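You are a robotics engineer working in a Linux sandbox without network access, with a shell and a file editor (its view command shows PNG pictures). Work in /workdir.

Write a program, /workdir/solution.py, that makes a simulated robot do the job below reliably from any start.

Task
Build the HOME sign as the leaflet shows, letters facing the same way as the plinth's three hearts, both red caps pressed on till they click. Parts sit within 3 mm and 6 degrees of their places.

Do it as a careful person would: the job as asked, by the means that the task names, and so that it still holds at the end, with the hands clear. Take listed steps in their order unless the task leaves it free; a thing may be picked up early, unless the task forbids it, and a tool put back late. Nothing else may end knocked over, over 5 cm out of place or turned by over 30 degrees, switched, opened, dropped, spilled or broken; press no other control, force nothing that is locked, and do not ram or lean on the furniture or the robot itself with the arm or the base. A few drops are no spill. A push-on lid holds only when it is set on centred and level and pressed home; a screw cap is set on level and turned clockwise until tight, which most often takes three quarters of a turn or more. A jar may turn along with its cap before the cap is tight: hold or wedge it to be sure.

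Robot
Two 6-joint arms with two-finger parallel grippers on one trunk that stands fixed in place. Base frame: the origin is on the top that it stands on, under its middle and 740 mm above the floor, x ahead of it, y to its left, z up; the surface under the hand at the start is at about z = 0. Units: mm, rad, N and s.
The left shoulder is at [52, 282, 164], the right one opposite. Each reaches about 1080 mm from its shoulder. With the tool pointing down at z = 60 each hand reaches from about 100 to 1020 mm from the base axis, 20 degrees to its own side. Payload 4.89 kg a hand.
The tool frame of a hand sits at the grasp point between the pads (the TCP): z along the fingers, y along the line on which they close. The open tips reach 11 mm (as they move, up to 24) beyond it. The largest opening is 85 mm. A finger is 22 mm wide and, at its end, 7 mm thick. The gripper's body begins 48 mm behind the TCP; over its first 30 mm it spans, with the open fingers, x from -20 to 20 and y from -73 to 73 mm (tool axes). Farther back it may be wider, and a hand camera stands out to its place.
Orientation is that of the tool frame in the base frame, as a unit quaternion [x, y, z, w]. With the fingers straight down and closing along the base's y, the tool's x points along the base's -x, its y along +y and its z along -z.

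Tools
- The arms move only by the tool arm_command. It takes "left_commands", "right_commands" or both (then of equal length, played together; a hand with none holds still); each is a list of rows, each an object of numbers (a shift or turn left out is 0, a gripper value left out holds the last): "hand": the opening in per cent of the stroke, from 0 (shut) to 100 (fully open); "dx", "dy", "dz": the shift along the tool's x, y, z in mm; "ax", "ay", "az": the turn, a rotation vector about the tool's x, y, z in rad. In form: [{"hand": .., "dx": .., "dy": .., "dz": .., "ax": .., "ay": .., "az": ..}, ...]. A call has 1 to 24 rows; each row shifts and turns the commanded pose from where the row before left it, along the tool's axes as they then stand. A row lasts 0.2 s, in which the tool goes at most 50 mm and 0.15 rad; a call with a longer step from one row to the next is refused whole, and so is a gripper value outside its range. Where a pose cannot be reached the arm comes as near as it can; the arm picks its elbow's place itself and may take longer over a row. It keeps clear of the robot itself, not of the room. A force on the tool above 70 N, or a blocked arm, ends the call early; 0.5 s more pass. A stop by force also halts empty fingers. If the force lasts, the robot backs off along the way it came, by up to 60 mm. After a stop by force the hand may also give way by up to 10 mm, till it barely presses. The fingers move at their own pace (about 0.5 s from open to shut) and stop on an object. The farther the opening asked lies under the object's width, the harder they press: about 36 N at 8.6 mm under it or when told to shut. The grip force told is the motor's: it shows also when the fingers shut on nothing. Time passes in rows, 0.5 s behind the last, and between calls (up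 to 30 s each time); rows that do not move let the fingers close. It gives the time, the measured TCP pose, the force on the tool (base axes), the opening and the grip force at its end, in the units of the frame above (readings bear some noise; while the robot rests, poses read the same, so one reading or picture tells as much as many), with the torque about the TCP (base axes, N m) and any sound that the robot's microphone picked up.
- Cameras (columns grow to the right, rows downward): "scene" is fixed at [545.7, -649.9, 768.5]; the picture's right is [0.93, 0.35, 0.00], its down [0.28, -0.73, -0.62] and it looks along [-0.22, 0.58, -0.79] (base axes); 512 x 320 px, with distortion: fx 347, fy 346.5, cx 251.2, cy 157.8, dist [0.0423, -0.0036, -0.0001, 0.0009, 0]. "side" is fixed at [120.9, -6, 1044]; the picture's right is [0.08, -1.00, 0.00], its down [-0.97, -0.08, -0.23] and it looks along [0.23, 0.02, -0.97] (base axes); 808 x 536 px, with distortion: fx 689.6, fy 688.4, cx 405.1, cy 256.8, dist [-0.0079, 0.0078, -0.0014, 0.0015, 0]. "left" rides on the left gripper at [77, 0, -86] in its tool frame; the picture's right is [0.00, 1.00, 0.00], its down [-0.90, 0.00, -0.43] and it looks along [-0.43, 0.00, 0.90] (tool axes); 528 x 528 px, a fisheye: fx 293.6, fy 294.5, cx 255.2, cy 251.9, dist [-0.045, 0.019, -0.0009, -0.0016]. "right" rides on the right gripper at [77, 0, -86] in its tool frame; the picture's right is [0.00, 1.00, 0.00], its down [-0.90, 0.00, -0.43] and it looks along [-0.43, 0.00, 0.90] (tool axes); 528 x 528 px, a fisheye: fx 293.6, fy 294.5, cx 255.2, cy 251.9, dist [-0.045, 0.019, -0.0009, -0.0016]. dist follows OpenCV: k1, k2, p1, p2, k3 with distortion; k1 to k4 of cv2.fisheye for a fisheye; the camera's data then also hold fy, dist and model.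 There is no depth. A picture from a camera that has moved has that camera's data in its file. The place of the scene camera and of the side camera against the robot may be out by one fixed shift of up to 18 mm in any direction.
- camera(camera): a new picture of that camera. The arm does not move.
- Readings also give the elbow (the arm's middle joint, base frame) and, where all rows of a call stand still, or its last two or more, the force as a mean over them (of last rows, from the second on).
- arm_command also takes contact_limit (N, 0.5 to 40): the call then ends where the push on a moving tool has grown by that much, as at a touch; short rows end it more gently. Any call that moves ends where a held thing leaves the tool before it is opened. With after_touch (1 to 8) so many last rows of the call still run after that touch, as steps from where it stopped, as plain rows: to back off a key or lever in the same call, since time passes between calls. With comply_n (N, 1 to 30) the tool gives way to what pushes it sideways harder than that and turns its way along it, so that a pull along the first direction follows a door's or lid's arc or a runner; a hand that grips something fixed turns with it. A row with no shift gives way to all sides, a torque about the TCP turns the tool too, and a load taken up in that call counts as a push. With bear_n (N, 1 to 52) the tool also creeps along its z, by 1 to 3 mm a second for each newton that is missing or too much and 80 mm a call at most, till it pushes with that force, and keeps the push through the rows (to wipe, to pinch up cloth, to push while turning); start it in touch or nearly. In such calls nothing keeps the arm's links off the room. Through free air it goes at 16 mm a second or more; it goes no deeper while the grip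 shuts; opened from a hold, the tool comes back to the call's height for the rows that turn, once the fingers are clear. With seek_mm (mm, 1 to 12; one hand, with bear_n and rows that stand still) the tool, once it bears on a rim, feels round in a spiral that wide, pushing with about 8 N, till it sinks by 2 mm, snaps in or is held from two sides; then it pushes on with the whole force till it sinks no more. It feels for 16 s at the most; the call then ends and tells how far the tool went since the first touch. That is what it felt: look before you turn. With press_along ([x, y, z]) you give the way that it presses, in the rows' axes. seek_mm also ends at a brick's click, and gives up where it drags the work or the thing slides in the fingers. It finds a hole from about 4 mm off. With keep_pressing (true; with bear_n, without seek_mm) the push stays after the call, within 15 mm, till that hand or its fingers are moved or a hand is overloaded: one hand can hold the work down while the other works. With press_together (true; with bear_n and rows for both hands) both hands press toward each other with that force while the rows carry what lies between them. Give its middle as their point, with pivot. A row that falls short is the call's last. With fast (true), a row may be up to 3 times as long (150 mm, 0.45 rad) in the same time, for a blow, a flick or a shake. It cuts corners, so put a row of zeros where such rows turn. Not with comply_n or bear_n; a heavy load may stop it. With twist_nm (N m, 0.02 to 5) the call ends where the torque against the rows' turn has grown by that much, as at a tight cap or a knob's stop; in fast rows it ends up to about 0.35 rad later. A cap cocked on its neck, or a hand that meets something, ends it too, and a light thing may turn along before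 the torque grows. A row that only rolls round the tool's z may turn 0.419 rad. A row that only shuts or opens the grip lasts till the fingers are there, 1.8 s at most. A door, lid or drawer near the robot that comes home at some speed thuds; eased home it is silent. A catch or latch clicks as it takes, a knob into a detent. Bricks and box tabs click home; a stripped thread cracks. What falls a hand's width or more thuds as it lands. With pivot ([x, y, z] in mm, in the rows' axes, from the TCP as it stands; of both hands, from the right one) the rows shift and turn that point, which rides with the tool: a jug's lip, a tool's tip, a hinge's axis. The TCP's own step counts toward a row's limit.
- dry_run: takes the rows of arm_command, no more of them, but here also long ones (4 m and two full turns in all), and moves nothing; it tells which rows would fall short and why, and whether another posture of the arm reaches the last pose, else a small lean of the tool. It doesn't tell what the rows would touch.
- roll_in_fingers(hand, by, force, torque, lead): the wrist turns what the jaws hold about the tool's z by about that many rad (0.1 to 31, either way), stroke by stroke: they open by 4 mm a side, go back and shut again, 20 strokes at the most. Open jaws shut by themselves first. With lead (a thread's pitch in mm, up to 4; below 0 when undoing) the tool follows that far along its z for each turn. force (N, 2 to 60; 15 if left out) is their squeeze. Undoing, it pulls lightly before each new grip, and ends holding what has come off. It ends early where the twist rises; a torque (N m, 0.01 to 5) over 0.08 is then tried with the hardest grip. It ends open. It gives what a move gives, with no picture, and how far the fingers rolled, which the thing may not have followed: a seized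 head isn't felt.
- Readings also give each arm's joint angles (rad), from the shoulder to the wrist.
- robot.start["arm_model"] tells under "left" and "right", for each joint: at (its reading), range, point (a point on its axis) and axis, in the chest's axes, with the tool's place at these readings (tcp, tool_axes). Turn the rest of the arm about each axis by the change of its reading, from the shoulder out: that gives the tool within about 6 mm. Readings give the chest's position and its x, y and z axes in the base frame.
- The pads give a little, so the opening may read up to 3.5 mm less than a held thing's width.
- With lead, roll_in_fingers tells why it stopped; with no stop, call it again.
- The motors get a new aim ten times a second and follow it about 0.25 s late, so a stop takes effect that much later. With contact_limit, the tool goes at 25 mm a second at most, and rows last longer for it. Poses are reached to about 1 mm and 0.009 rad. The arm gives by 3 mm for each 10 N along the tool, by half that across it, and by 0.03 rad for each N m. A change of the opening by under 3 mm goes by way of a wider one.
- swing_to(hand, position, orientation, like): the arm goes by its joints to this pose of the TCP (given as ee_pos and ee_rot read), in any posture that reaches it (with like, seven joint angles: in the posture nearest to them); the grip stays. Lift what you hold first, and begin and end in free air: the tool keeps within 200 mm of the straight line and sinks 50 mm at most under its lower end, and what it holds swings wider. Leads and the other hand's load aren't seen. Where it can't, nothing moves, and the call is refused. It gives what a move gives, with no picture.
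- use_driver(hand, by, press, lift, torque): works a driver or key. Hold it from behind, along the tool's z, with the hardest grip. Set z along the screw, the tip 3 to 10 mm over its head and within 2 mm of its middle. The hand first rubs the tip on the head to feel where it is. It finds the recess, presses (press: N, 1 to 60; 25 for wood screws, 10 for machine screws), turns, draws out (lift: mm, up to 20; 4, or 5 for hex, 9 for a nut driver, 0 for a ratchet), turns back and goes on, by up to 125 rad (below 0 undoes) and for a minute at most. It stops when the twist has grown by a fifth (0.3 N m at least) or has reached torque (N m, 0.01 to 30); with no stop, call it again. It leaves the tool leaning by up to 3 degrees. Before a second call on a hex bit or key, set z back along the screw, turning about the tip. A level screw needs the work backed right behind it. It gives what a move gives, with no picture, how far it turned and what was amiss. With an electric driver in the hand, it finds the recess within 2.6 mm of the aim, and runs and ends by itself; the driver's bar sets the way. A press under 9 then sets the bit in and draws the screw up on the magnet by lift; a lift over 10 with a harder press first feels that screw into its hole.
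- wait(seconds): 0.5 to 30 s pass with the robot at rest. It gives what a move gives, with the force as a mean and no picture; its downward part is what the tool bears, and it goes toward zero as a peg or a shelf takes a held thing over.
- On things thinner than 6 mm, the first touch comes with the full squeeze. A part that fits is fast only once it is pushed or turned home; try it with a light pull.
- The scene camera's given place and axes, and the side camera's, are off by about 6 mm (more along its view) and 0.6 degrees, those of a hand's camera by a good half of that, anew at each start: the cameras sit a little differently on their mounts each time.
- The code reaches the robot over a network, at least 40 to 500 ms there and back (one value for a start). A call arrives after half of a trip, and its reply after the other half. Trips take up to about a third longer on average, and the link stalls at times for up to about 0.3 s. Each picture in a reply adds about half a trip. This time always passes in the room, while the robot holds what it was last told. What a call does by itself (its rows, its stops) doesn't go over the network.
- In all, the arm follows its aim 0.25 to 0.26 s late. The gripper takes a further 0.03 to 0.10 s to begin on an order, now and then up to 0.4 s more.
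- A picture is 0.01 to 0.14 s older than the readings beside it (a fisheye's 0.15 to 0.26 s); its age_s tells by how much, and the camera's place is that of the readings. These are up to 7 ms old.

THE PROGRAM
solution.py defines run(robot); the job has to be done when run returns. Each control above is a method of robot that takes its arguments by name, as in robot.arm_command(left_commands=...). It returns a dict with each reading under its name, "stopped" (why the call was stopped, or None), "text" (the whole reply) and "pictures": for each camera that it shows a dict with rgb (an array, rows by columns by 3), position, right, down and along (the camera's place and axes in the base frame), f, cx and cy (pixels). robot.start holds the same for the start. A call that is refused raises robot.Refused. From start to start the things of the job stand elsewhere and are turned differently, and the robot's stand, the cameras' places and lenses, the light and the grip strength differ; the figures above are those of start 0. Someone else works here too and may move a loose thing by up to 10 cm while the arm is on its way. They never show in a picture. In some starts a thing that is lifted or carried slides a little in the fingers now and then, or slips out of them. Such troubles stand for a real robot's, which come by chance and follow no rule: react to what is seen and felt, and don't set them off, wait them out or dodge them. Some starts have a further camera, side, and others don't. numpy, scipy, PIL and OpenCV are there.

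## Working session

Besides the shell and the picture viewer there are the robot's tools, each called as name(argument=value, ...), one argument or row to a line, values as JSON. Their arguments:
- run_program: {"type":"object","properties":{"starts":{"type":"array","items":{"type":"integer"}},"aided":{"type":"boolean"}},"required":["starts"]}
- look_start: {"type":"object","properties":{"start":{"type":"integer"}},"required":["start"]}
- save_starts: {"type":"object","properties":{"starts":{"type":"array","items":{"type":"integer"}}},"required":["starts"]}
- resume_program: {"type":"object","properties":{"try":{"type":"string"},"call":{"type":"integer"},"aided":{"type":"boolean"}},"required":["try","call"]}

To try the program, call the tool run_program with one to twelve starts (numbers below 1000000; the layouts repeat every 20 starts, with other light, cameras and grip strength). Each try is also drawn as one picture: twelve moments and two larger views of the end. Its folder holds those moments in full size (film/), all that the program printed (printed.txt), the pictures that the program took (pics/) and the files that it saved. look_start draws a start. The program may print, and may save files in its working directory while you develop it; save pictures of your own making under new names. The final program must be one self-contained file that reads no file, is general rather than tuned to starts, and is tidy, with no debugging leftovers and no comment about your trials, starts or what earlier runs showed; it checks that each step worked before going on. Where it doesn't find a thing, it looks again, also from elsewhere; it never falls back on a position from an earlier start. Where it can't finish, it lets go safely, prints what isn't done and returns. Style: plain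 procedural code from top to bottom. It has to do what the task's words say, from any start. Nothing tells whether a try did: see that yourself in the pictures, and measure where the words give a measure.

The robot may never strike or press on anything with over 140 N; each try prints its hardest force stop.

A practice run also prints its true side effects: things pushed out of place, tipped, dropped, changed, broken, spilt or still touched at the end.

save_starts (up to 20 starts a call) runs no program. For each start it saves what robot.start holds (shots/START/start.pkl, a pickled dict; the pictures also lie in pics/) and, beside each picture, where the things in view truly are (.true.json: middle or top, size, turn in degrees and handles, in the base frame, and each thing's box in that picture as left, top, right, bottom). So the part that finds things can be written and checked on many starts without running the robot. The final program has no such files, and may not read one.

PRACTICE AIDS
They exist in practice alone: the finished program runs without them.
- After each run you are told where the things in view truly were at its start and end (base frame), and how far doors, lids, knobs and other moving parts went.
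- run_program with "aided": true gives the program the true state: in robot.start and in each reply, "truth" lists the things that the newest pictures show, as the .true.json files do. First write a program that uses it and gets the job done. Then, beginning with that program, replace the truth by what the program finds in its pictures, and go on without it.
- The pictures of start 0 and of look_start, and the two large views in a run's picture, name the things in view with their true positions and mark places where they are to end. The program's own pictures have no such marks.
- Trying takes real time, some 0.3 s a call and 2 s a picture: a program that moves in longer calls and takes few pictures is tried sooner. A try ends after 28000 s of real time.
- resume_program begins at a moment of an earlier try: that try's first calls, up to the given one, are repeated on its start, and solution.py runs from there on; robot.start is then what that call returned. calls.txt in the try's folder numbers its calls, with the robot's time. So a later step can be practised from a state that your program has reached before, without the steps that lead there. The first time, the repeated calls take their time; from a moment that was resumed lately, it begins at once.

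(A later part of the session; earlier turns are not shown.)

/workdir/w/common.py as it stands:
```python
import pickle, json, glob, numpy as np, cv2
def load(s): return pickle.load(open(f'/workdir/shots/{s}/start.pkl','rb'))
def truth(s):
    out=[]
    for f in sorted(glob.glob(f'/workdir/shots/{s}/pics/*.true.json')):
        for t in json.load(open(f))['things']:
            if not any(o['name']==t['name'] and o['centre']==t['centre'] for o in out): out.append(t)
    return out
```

View /workdir/w/side0.png

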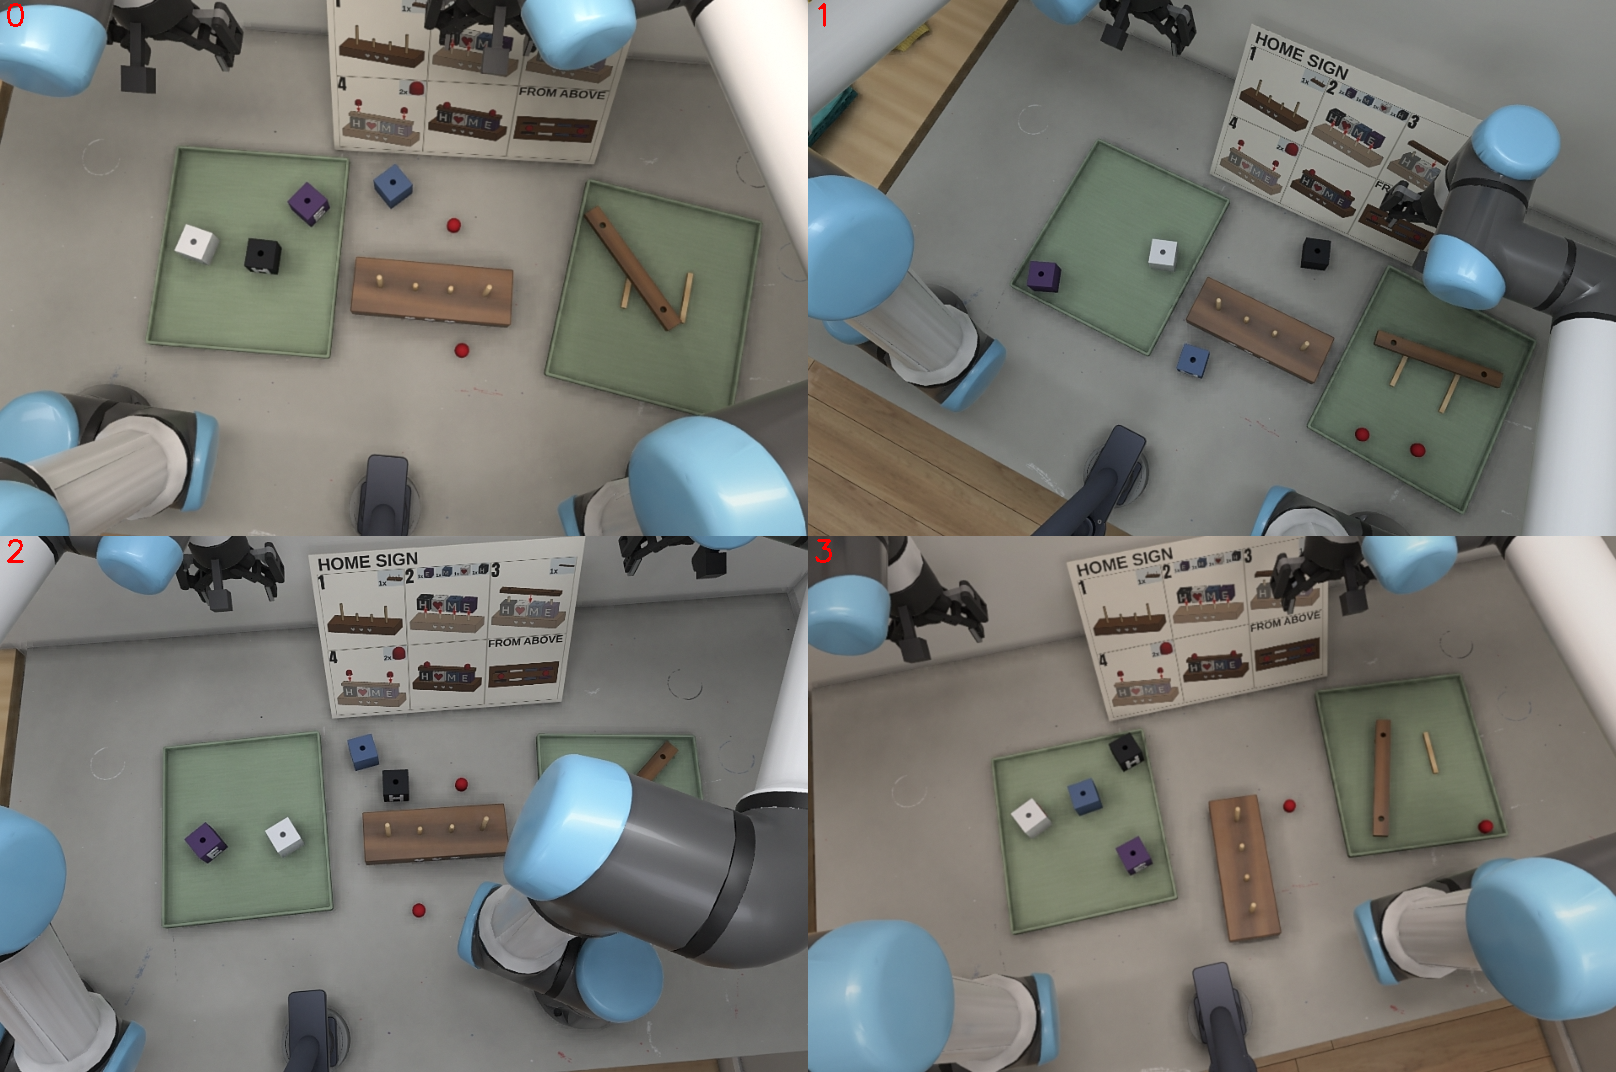

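View /workdir/w/side1.png

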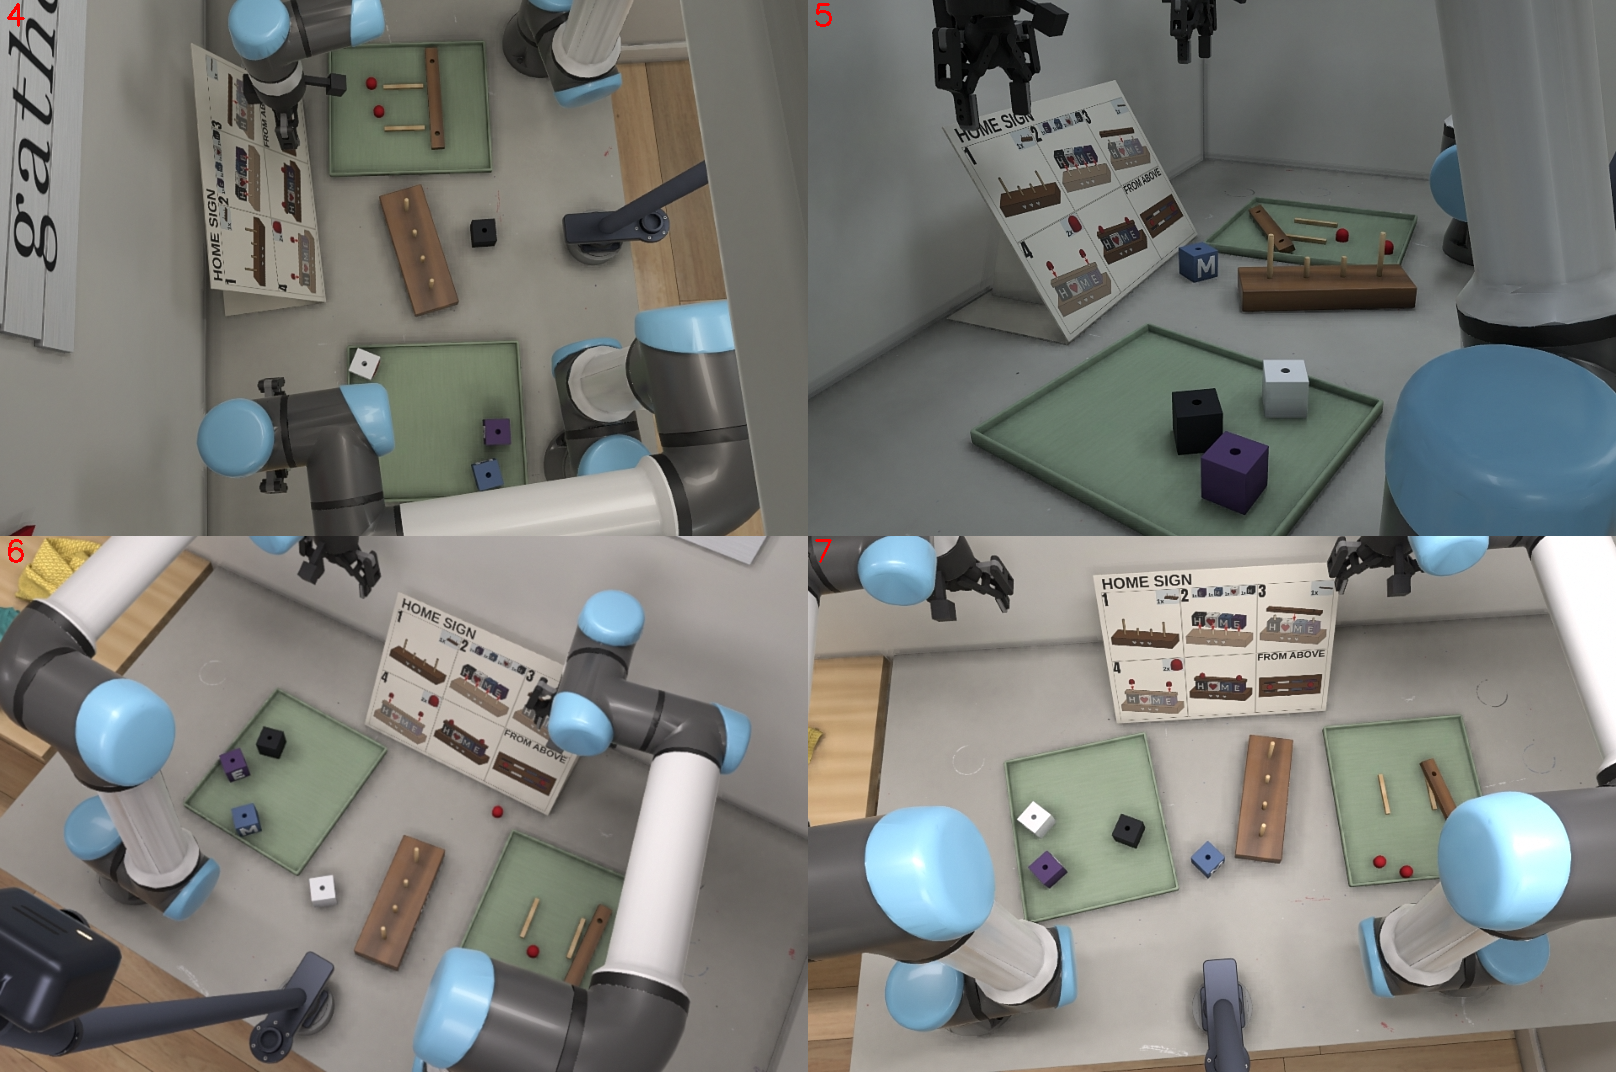

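View /workdir/w/side2.png

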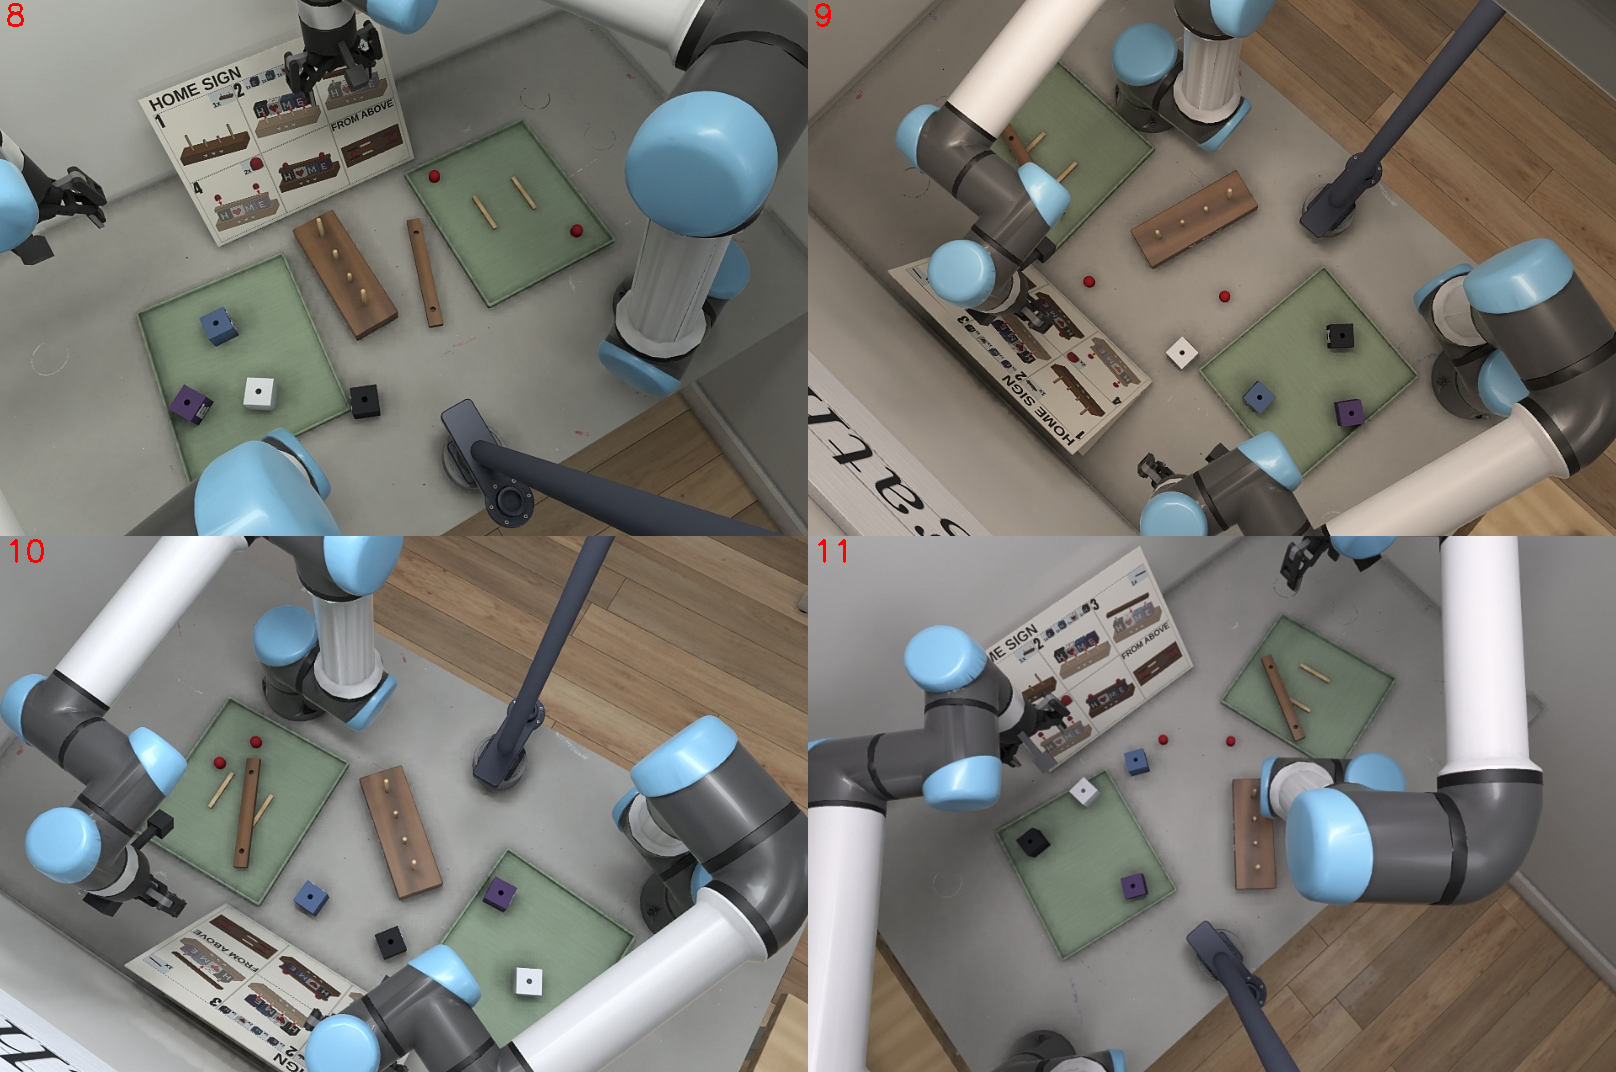

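View /workdir/w/side3.png

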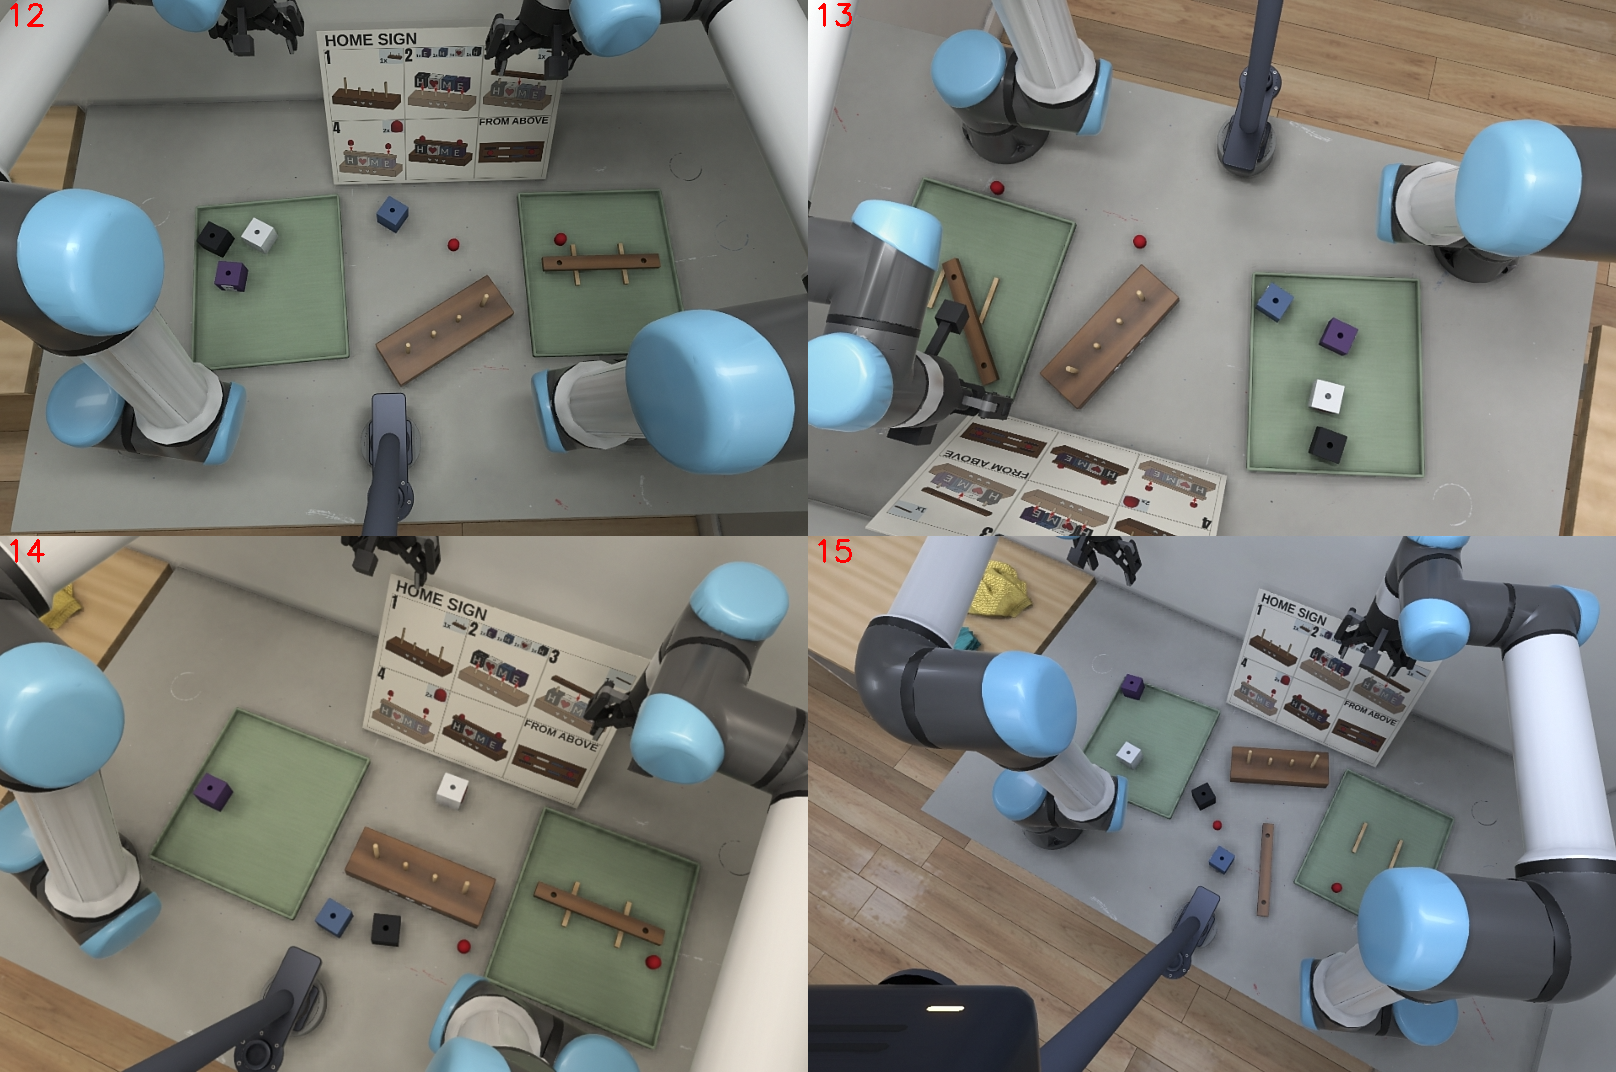

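View /workdir/w/side4.png

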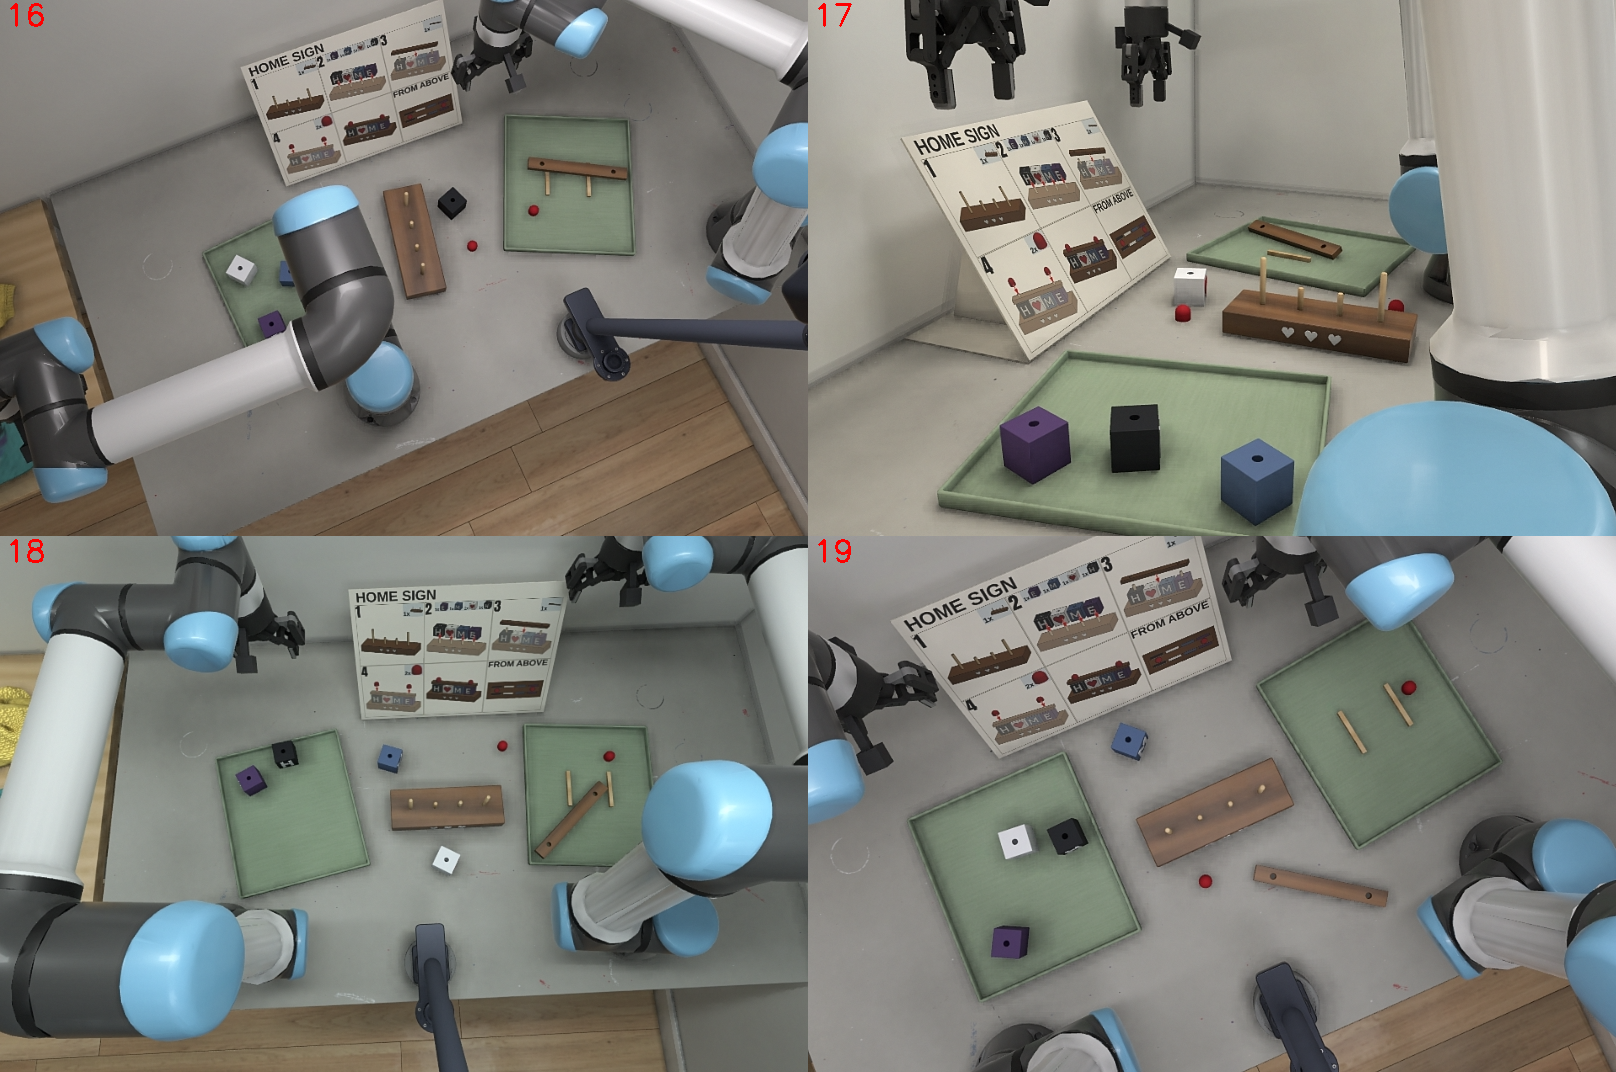

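```bash
cd /workdir/w; python3 -c "
from common import *
im=load(19)['pictures']['side']['rgb'][...,::-1]
a=cv2.resize(im[0:240,70:440],None,fx=4,fy=4,interpolation=cv2.INTER_CUBIC)
cv2.imwrite('a.png',a)
im=load(17)['pictures']['side']['rgb'][...,::-1]
a=cv2.resize(im[90:400,80:640],None,fx=3,fy=3,interpolation=cv2.INTER_CUBIC)
cv2.imwrite('b.png',a)
"
```

```text
(no output)
```

View /workdir/w/a.png

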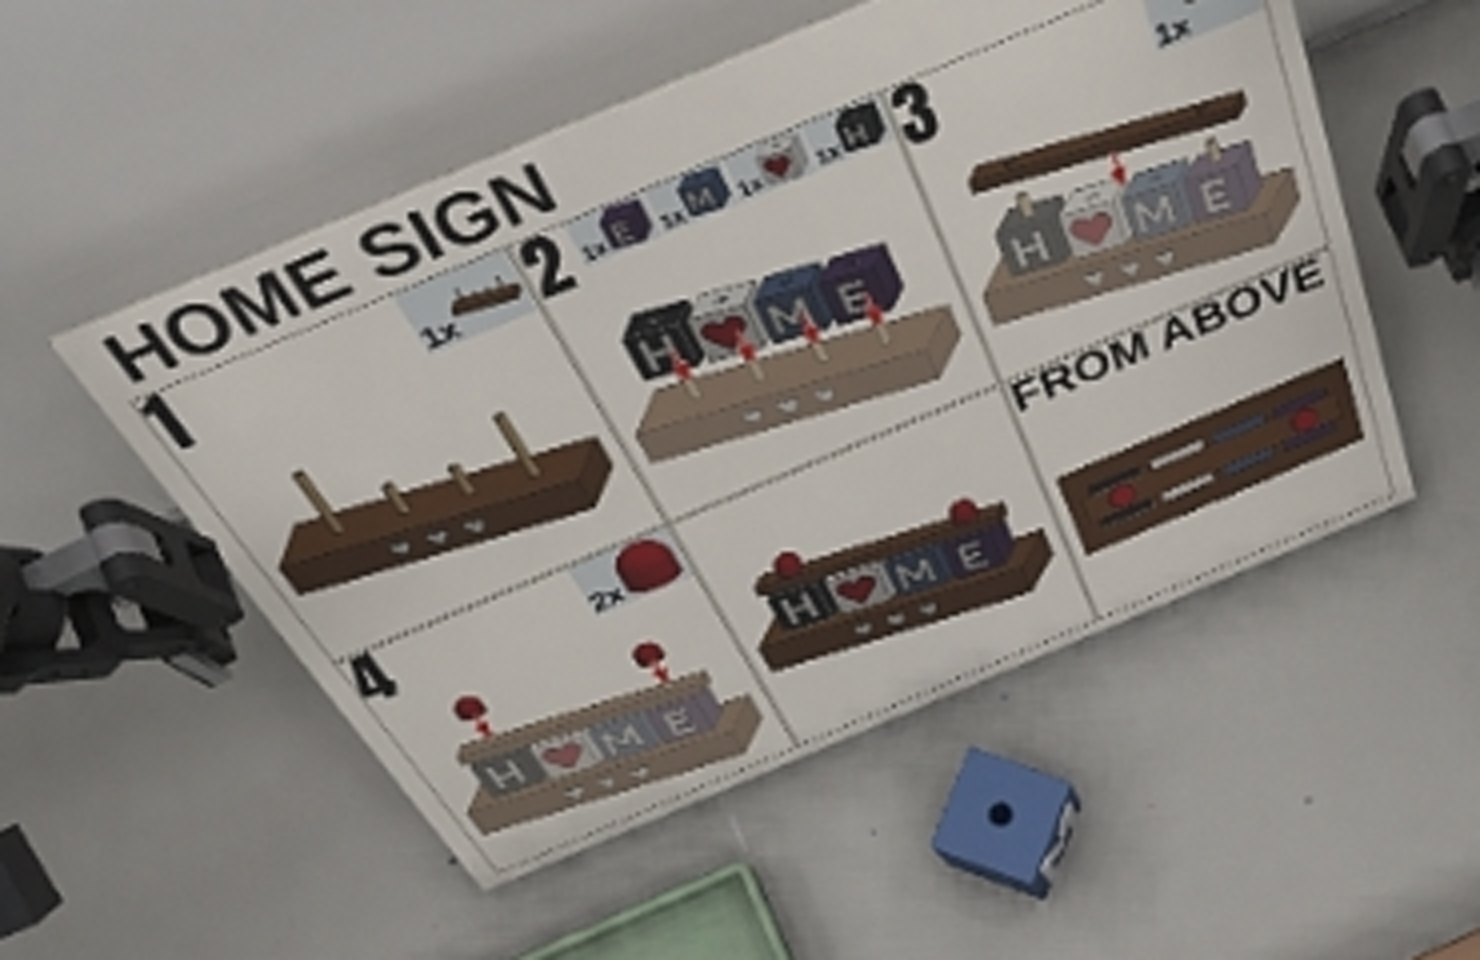

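View /workdir/w/b.png

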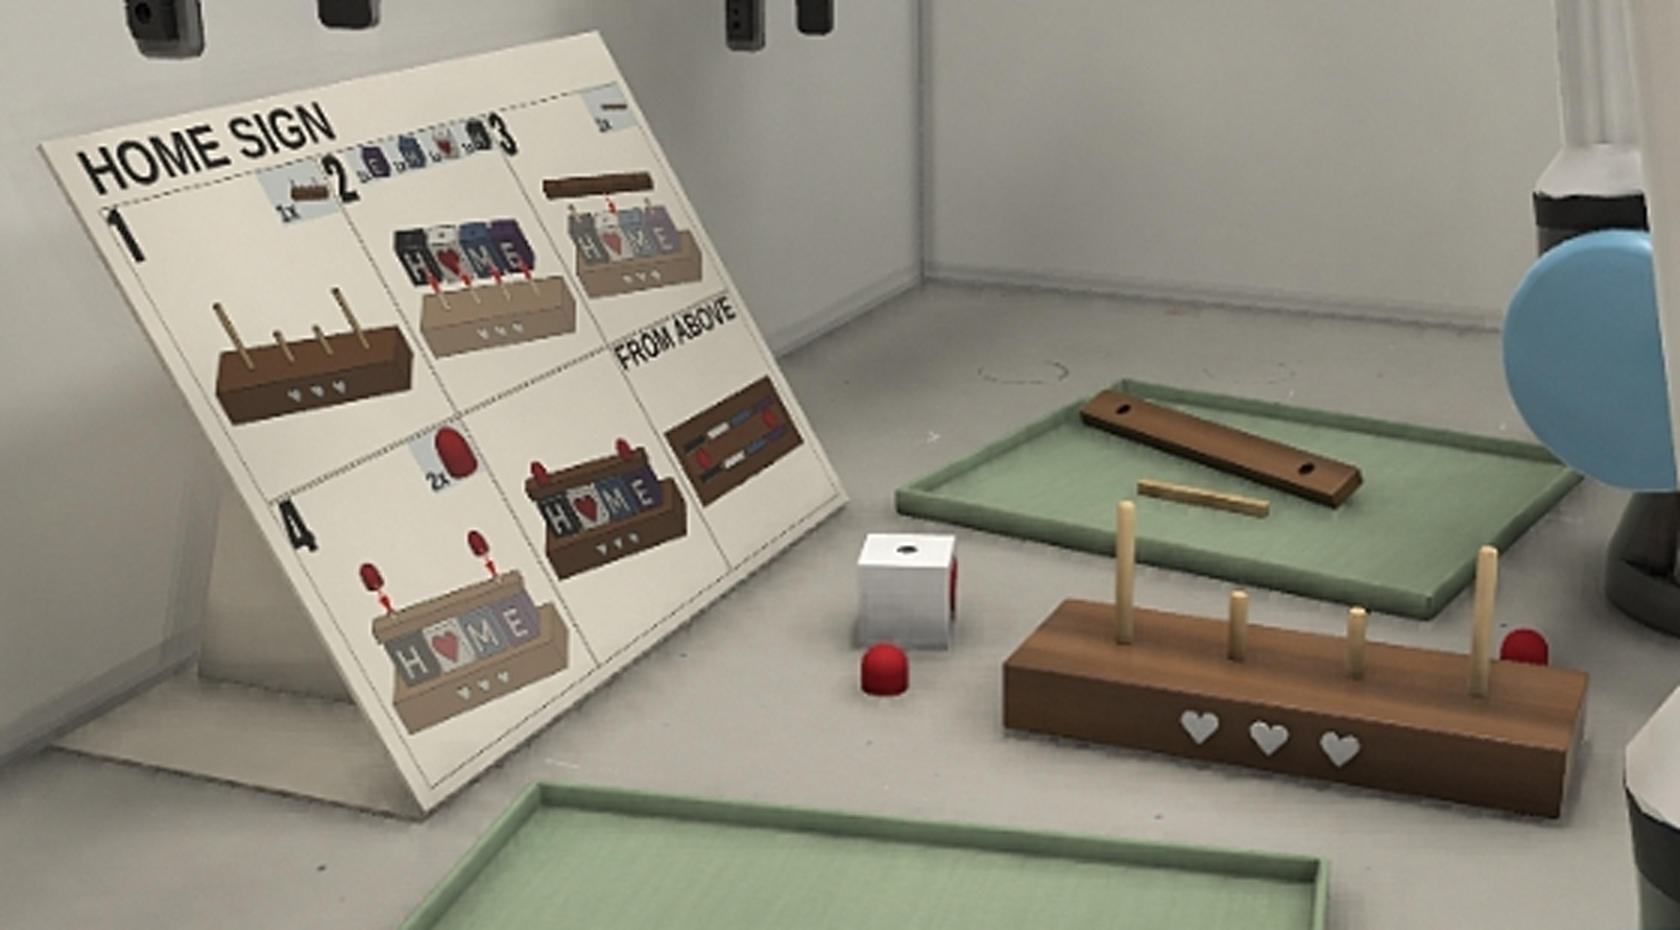

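look_start(
  start=17,
)

```text
time_s: 0.0
left_ee_pos: [556.2, 73.0, 324.7]
left_ee_rot: [0.0, 1.0, 0.0, 0.0]
left_contact_force: [0.7, -0.5, -0.6]
left_ft_torque: [0.02, 0.01, -0.03]
left_grip_width: 85.4
left_gripper_force: 0.1
left_joint angles: [0.387, 0.234, 0.0, 1.365, 1.599, 1.571, 0.387]
left_elbow: [150.0, 374.8, 576.3]
right_ee_pos: [634.9, -474.4, 263.3]
right_ee_rot: [0.0, 1.0, 0.0, 0.0]
right_contact_force: [-0.2, 0.2, 0.1]
right_ft_torque: [-0.03, 0.02, -0.03]
right_grip_width: 85.3
right_gripper_force: 0.1
right_joint angles: [-0.328, 0.183, 0.0, 1.585, 1.768, 1.571, -0.328]
right_elbow: [137.6, -438.5, 585.8]
chest position: [-0.1, -0.0, 163.8]
chest axes: [[1.0, 0.0, 0.0], [0.0, 1.0, 0.0], [0.0, 0.0, 1.0]]
pictures: runs/002_start17/pics/000_scene.png, runs/002_start17/pics/000_right.png, runs/002_start17/pics/000_left.png, runs/002_start17/pics/000_side.png
```

```bash
cd /workdir/w; python3 -c "
from common import *
ims=[]
for s in range(20):
    im=load(s)['pictures']['scene']['rgb'][...,::-1].copy()
    im=cv2.resize(im,(410,256),interpolation=cv2.INTER_AREA)
    cv2.putText(im,str(s),(5,25),0,1,(0,0,255),2); ims.append(im)
cv2.imwrite('a.png',np.vstack([np.hstack(ims[4*k:4*k+4]) for k in range(5)]))
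for s in range(20):
    P=load(s)['pictures']
    print(s,[ (P[c]['f'],P[c]['cx'],P[c]['cy'],P[c]['dist'].tolist()) for c in ('left','right')])
"
```

```text
0 [(293.6, 255.2, 251.9, [-0.045, 0.019, -0.0009, -0.0016]), (293.6, 255.2, 251.9, [-0.045, 0.019, -0.0009, -0.0016])]
1 [(293.6, 255.2, 251.9, [-0.045, 0.019, -0.0009, -0.0016]), (293.6, 255.2, 251.9, [-0.045, 0.019, -0.0009, -0.0016])]
2 [(293.6, 255.2, 251.9, [-0.045, 0.019, -0.0009, -0.0016]), (293.6, 255.2, 251.9, [-0.045, 0.019, -0.0009, -0.0016])]
3 [(293.6, 255.2, 251.9, [-0.045, 0.019, -0.0009, -0.0016]), (293.6, 255.2, 251.9, [-0.045, 0.019, -0.0009, -0.0016])]
4 [(293.6, 255.2, 251.9, [-0.045, 0.019, -0.0009, -0.0016]), (293.6, 255.2, 251.9, [-0.045, 0.019, -0.0009, -0.0016])]
5 [(293.6, 255.2, 251.9, [-0.045, 0.019, -0.0009, -0.0016]), (293.6, 255.2, 251.9, [-0.045, 0.019, -0.0009, -0.0016])]
6 [(293.6, 255.2, 251.9, [-0.045, 0.019, -0.0009, -0.0016]), (293.6, 255.2, 251.9, [-0.045, 0.019, -0.0009, -0.0016])]
7 [(293.6, 255.2, 251.9, [-0.045, 0.019, -0.0009, -0.0016]), (293.6, 255.2, 251.9, [-0.045, 0.019, -0.0009, -0.0016])]
8 [(293.6, 255.2, 251.9, [-0.045, 0.019, -0.0009, -0.0016]), (293.6, 255.2, 251.9, [-0.045, 0.019, -0.0009, -0.0016])]
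9 [(293.6, 255.2, 251.9, [-0.045, 0.019, -0.0009, -0.0016]), (293.6, 255.2, 251.9, [-0.045, 0.019, -0.0009, -0.0016])]
10 [(293.6, 255.2, 251.9, [-0.045, 0.019, -0.0009, -0.0016]), (293.6, 255.2, 251.9, [-0.045, 0.019, -0.0009, -0.0016])]
11 [(293.6, 255.2, 251.9, [-0.045, 0.019, -0.0009, -0.0016]), (293.6, 255.2, 251.9, [-0.045, 0.019, -0.0009, -0.0016])]
12 [(293.6, 255.2, 251.9, [-0.045, 0.019, -0.0009, -0.0016]), (293.6, 255.2, 251.9, [-0.045, 0.019, -0.0009, -0.0016])]
13 [(293.6, 255.2, 251.9, [-0.045, 0.019, -0.0009, -0.0016]), (293.6, 255.2, 251.9, [-0.045, 0.019, -0.0009, -0.0016])]
14 [(293.6, 255.2, 251.9, [-0.045, 0.019, -0.0009, -0.0016]), (293.6, 255.2, 251.9, [-0.045, 0.019, -0.0009, -0.0016])]
15 [(293.6, 255.2, 251.9, [-0.045, 0.019, -0.0009, -0.0016]), (293.6, 255.2, 251.9, [-0.045, 0.019, -0.0009, -0.0016])]
16 [(293.6, 255.2, 251.9, [-0.045, 0.019, -0.0009, -0.0016]), (293.6, 255.2, 251.9, [-0.045, 0.019, -0.0009, -0.0016])]
17 [(293.6, 255.2, 251.9, [-0.045, 0.019, -0.0009, -0.0016]), (293.6, 255.2, 251.9, [-0.045, 0.019, -0.0009, -0.0016])]
18 [(293.6, 255.2, 251.9, [-0.045, 0.019, -0.0009, -0.0016]), (293.6, 255.2, 251.9, [-0.045, 0.019, -0.0009, -0.0016])]
19 [(293.6, 255.2, 251.9, [-0.045, 0.019, -0.0009, -0.0016]), (293.6, 255.2, 251.9, [-0.045, 0.019, -0.0009, -0.0016])]
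```

View /workdir/w/a.png

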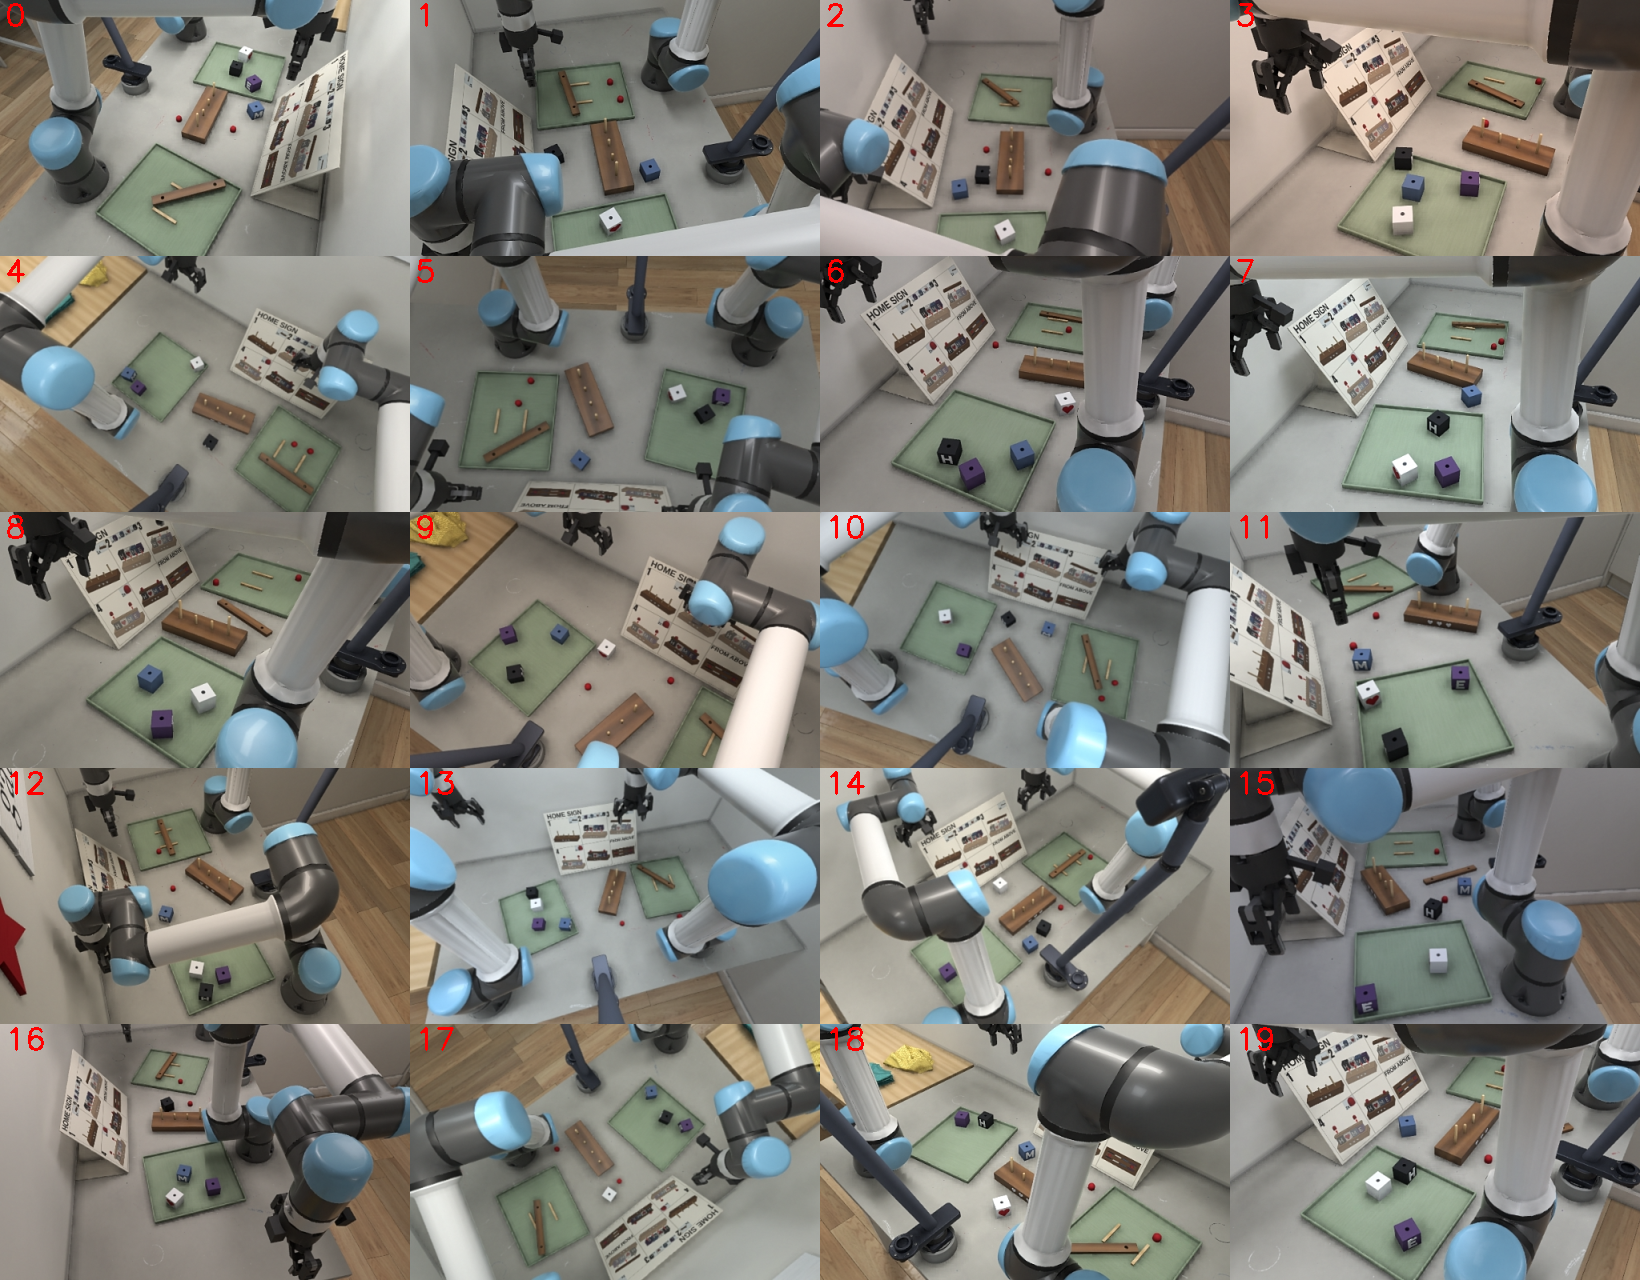

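```bash
cd /workdir; cat > solution.py <<'E'
import numpy as np, time, pickle, os, sys
from scipy.spatial.transform import Rotation as Rot

def down(yaw):
    return Rot.from_euler('z', yaw).as_matrix() @ np.diag([-1., 1, -1])

def run(robot):
    print(os.getcwd(), os.listdir('.'), sys.path, [m for m in dir(robot) if not m.startswith('_')])
    st = robot.start
    print(st.get('truth'))
    shots = []
    state = [st]
    def pose(h):
        s = state[0]
        return np.array(s[h+'_ee_pos']), Rot.from_quat(s[h+'_ee_rot']).as_matrix()
    def move(h, p, R, **kw):
        p0, R0 = pose(h)
        rv = Rot.from_matrix(R0.T @ R).as_rotvec()
        n = int(max(np.linalg.norm(p-p0)/45, np.linalg.norm(rv)/0.14, 0)) + 1
        rows = []
        for i in range(n):
            Ri = R0 @ Rot.from_rotvec(rv*i/n).as_matrix()
            d = Ri.T @ (p-p0)/n
            rows.append(dict(dx=d[0], dy=d[1], dz=d[2], ax=rv[0]/n, ay=rv[1]/n, az=rv[2]/n))
        for i in range(0, n, 24):
            t=time.time()
            r = robot.arm_command(**{h+'_commands': rows[i:i+24]}, **kw)
            state[0] = r
        print('move', h, p, n, 'real', time.time()-t, r['time_s'], list(r['pictures']), r['stopped'], np.array(r[h+'_ee_pos'])-p, Rot.from_matrix(pose(h)[1]@R.T).as_rotvec())
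        return r
    def shot(h):
        t=time.time()
        r = robot.camera(camera=h)
        print('cam real', time.time()-t, {k:v for k,v in r.items() if k not in ('pictures','truth')} if not shots else '')
        shots.append(dict(h=h, pic=r['pictures'][h], pose=pose(h), truth=r.get('truth')))
    r = move('left', np.array([400., 250, 330]), down(0)); print(r['text']); print(r.keys())
    shot('left')
    r = move('right', np.array([400., -300, 330]), down(0))
    shot('right')
    print(robot.dry_run(left_commands=[dict(dx=200, dy=150, dz=290)])['text'])
    print(robot.dry_run(left_commands=[dict(dy=-550)]))
    print(robot.dry_run(left_commands=[dict(az=3.0), dict(az=1.0)])['text'])
    for yaw in (0, 1.57, 0, -1.57):
        move('left', np.array([346., 219, 110]), down(yaw)); shot('left')
    move('left', np.array([346., 219, 200]), down(0))
    for p, yaw in (([315,-43,150],0), ([315,-43,150],1.57), ([280,-43,130],0), ([315,-43,150],-1.57),([427,-69,130],0),([427,-69,50],0),([427,-69,150],0)):
        move('right', np.array(p, float), down(yaw)); shot('right')
    for p, yaw in (([379,-346,150],0),([379,-346,90],0.65)):
        move('right', np.array(p, float), down(yaw)); shot('right')
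    pickle.dump(shots, open('shots.pkl', 'wb'))
E
```

```text
(no output)
```

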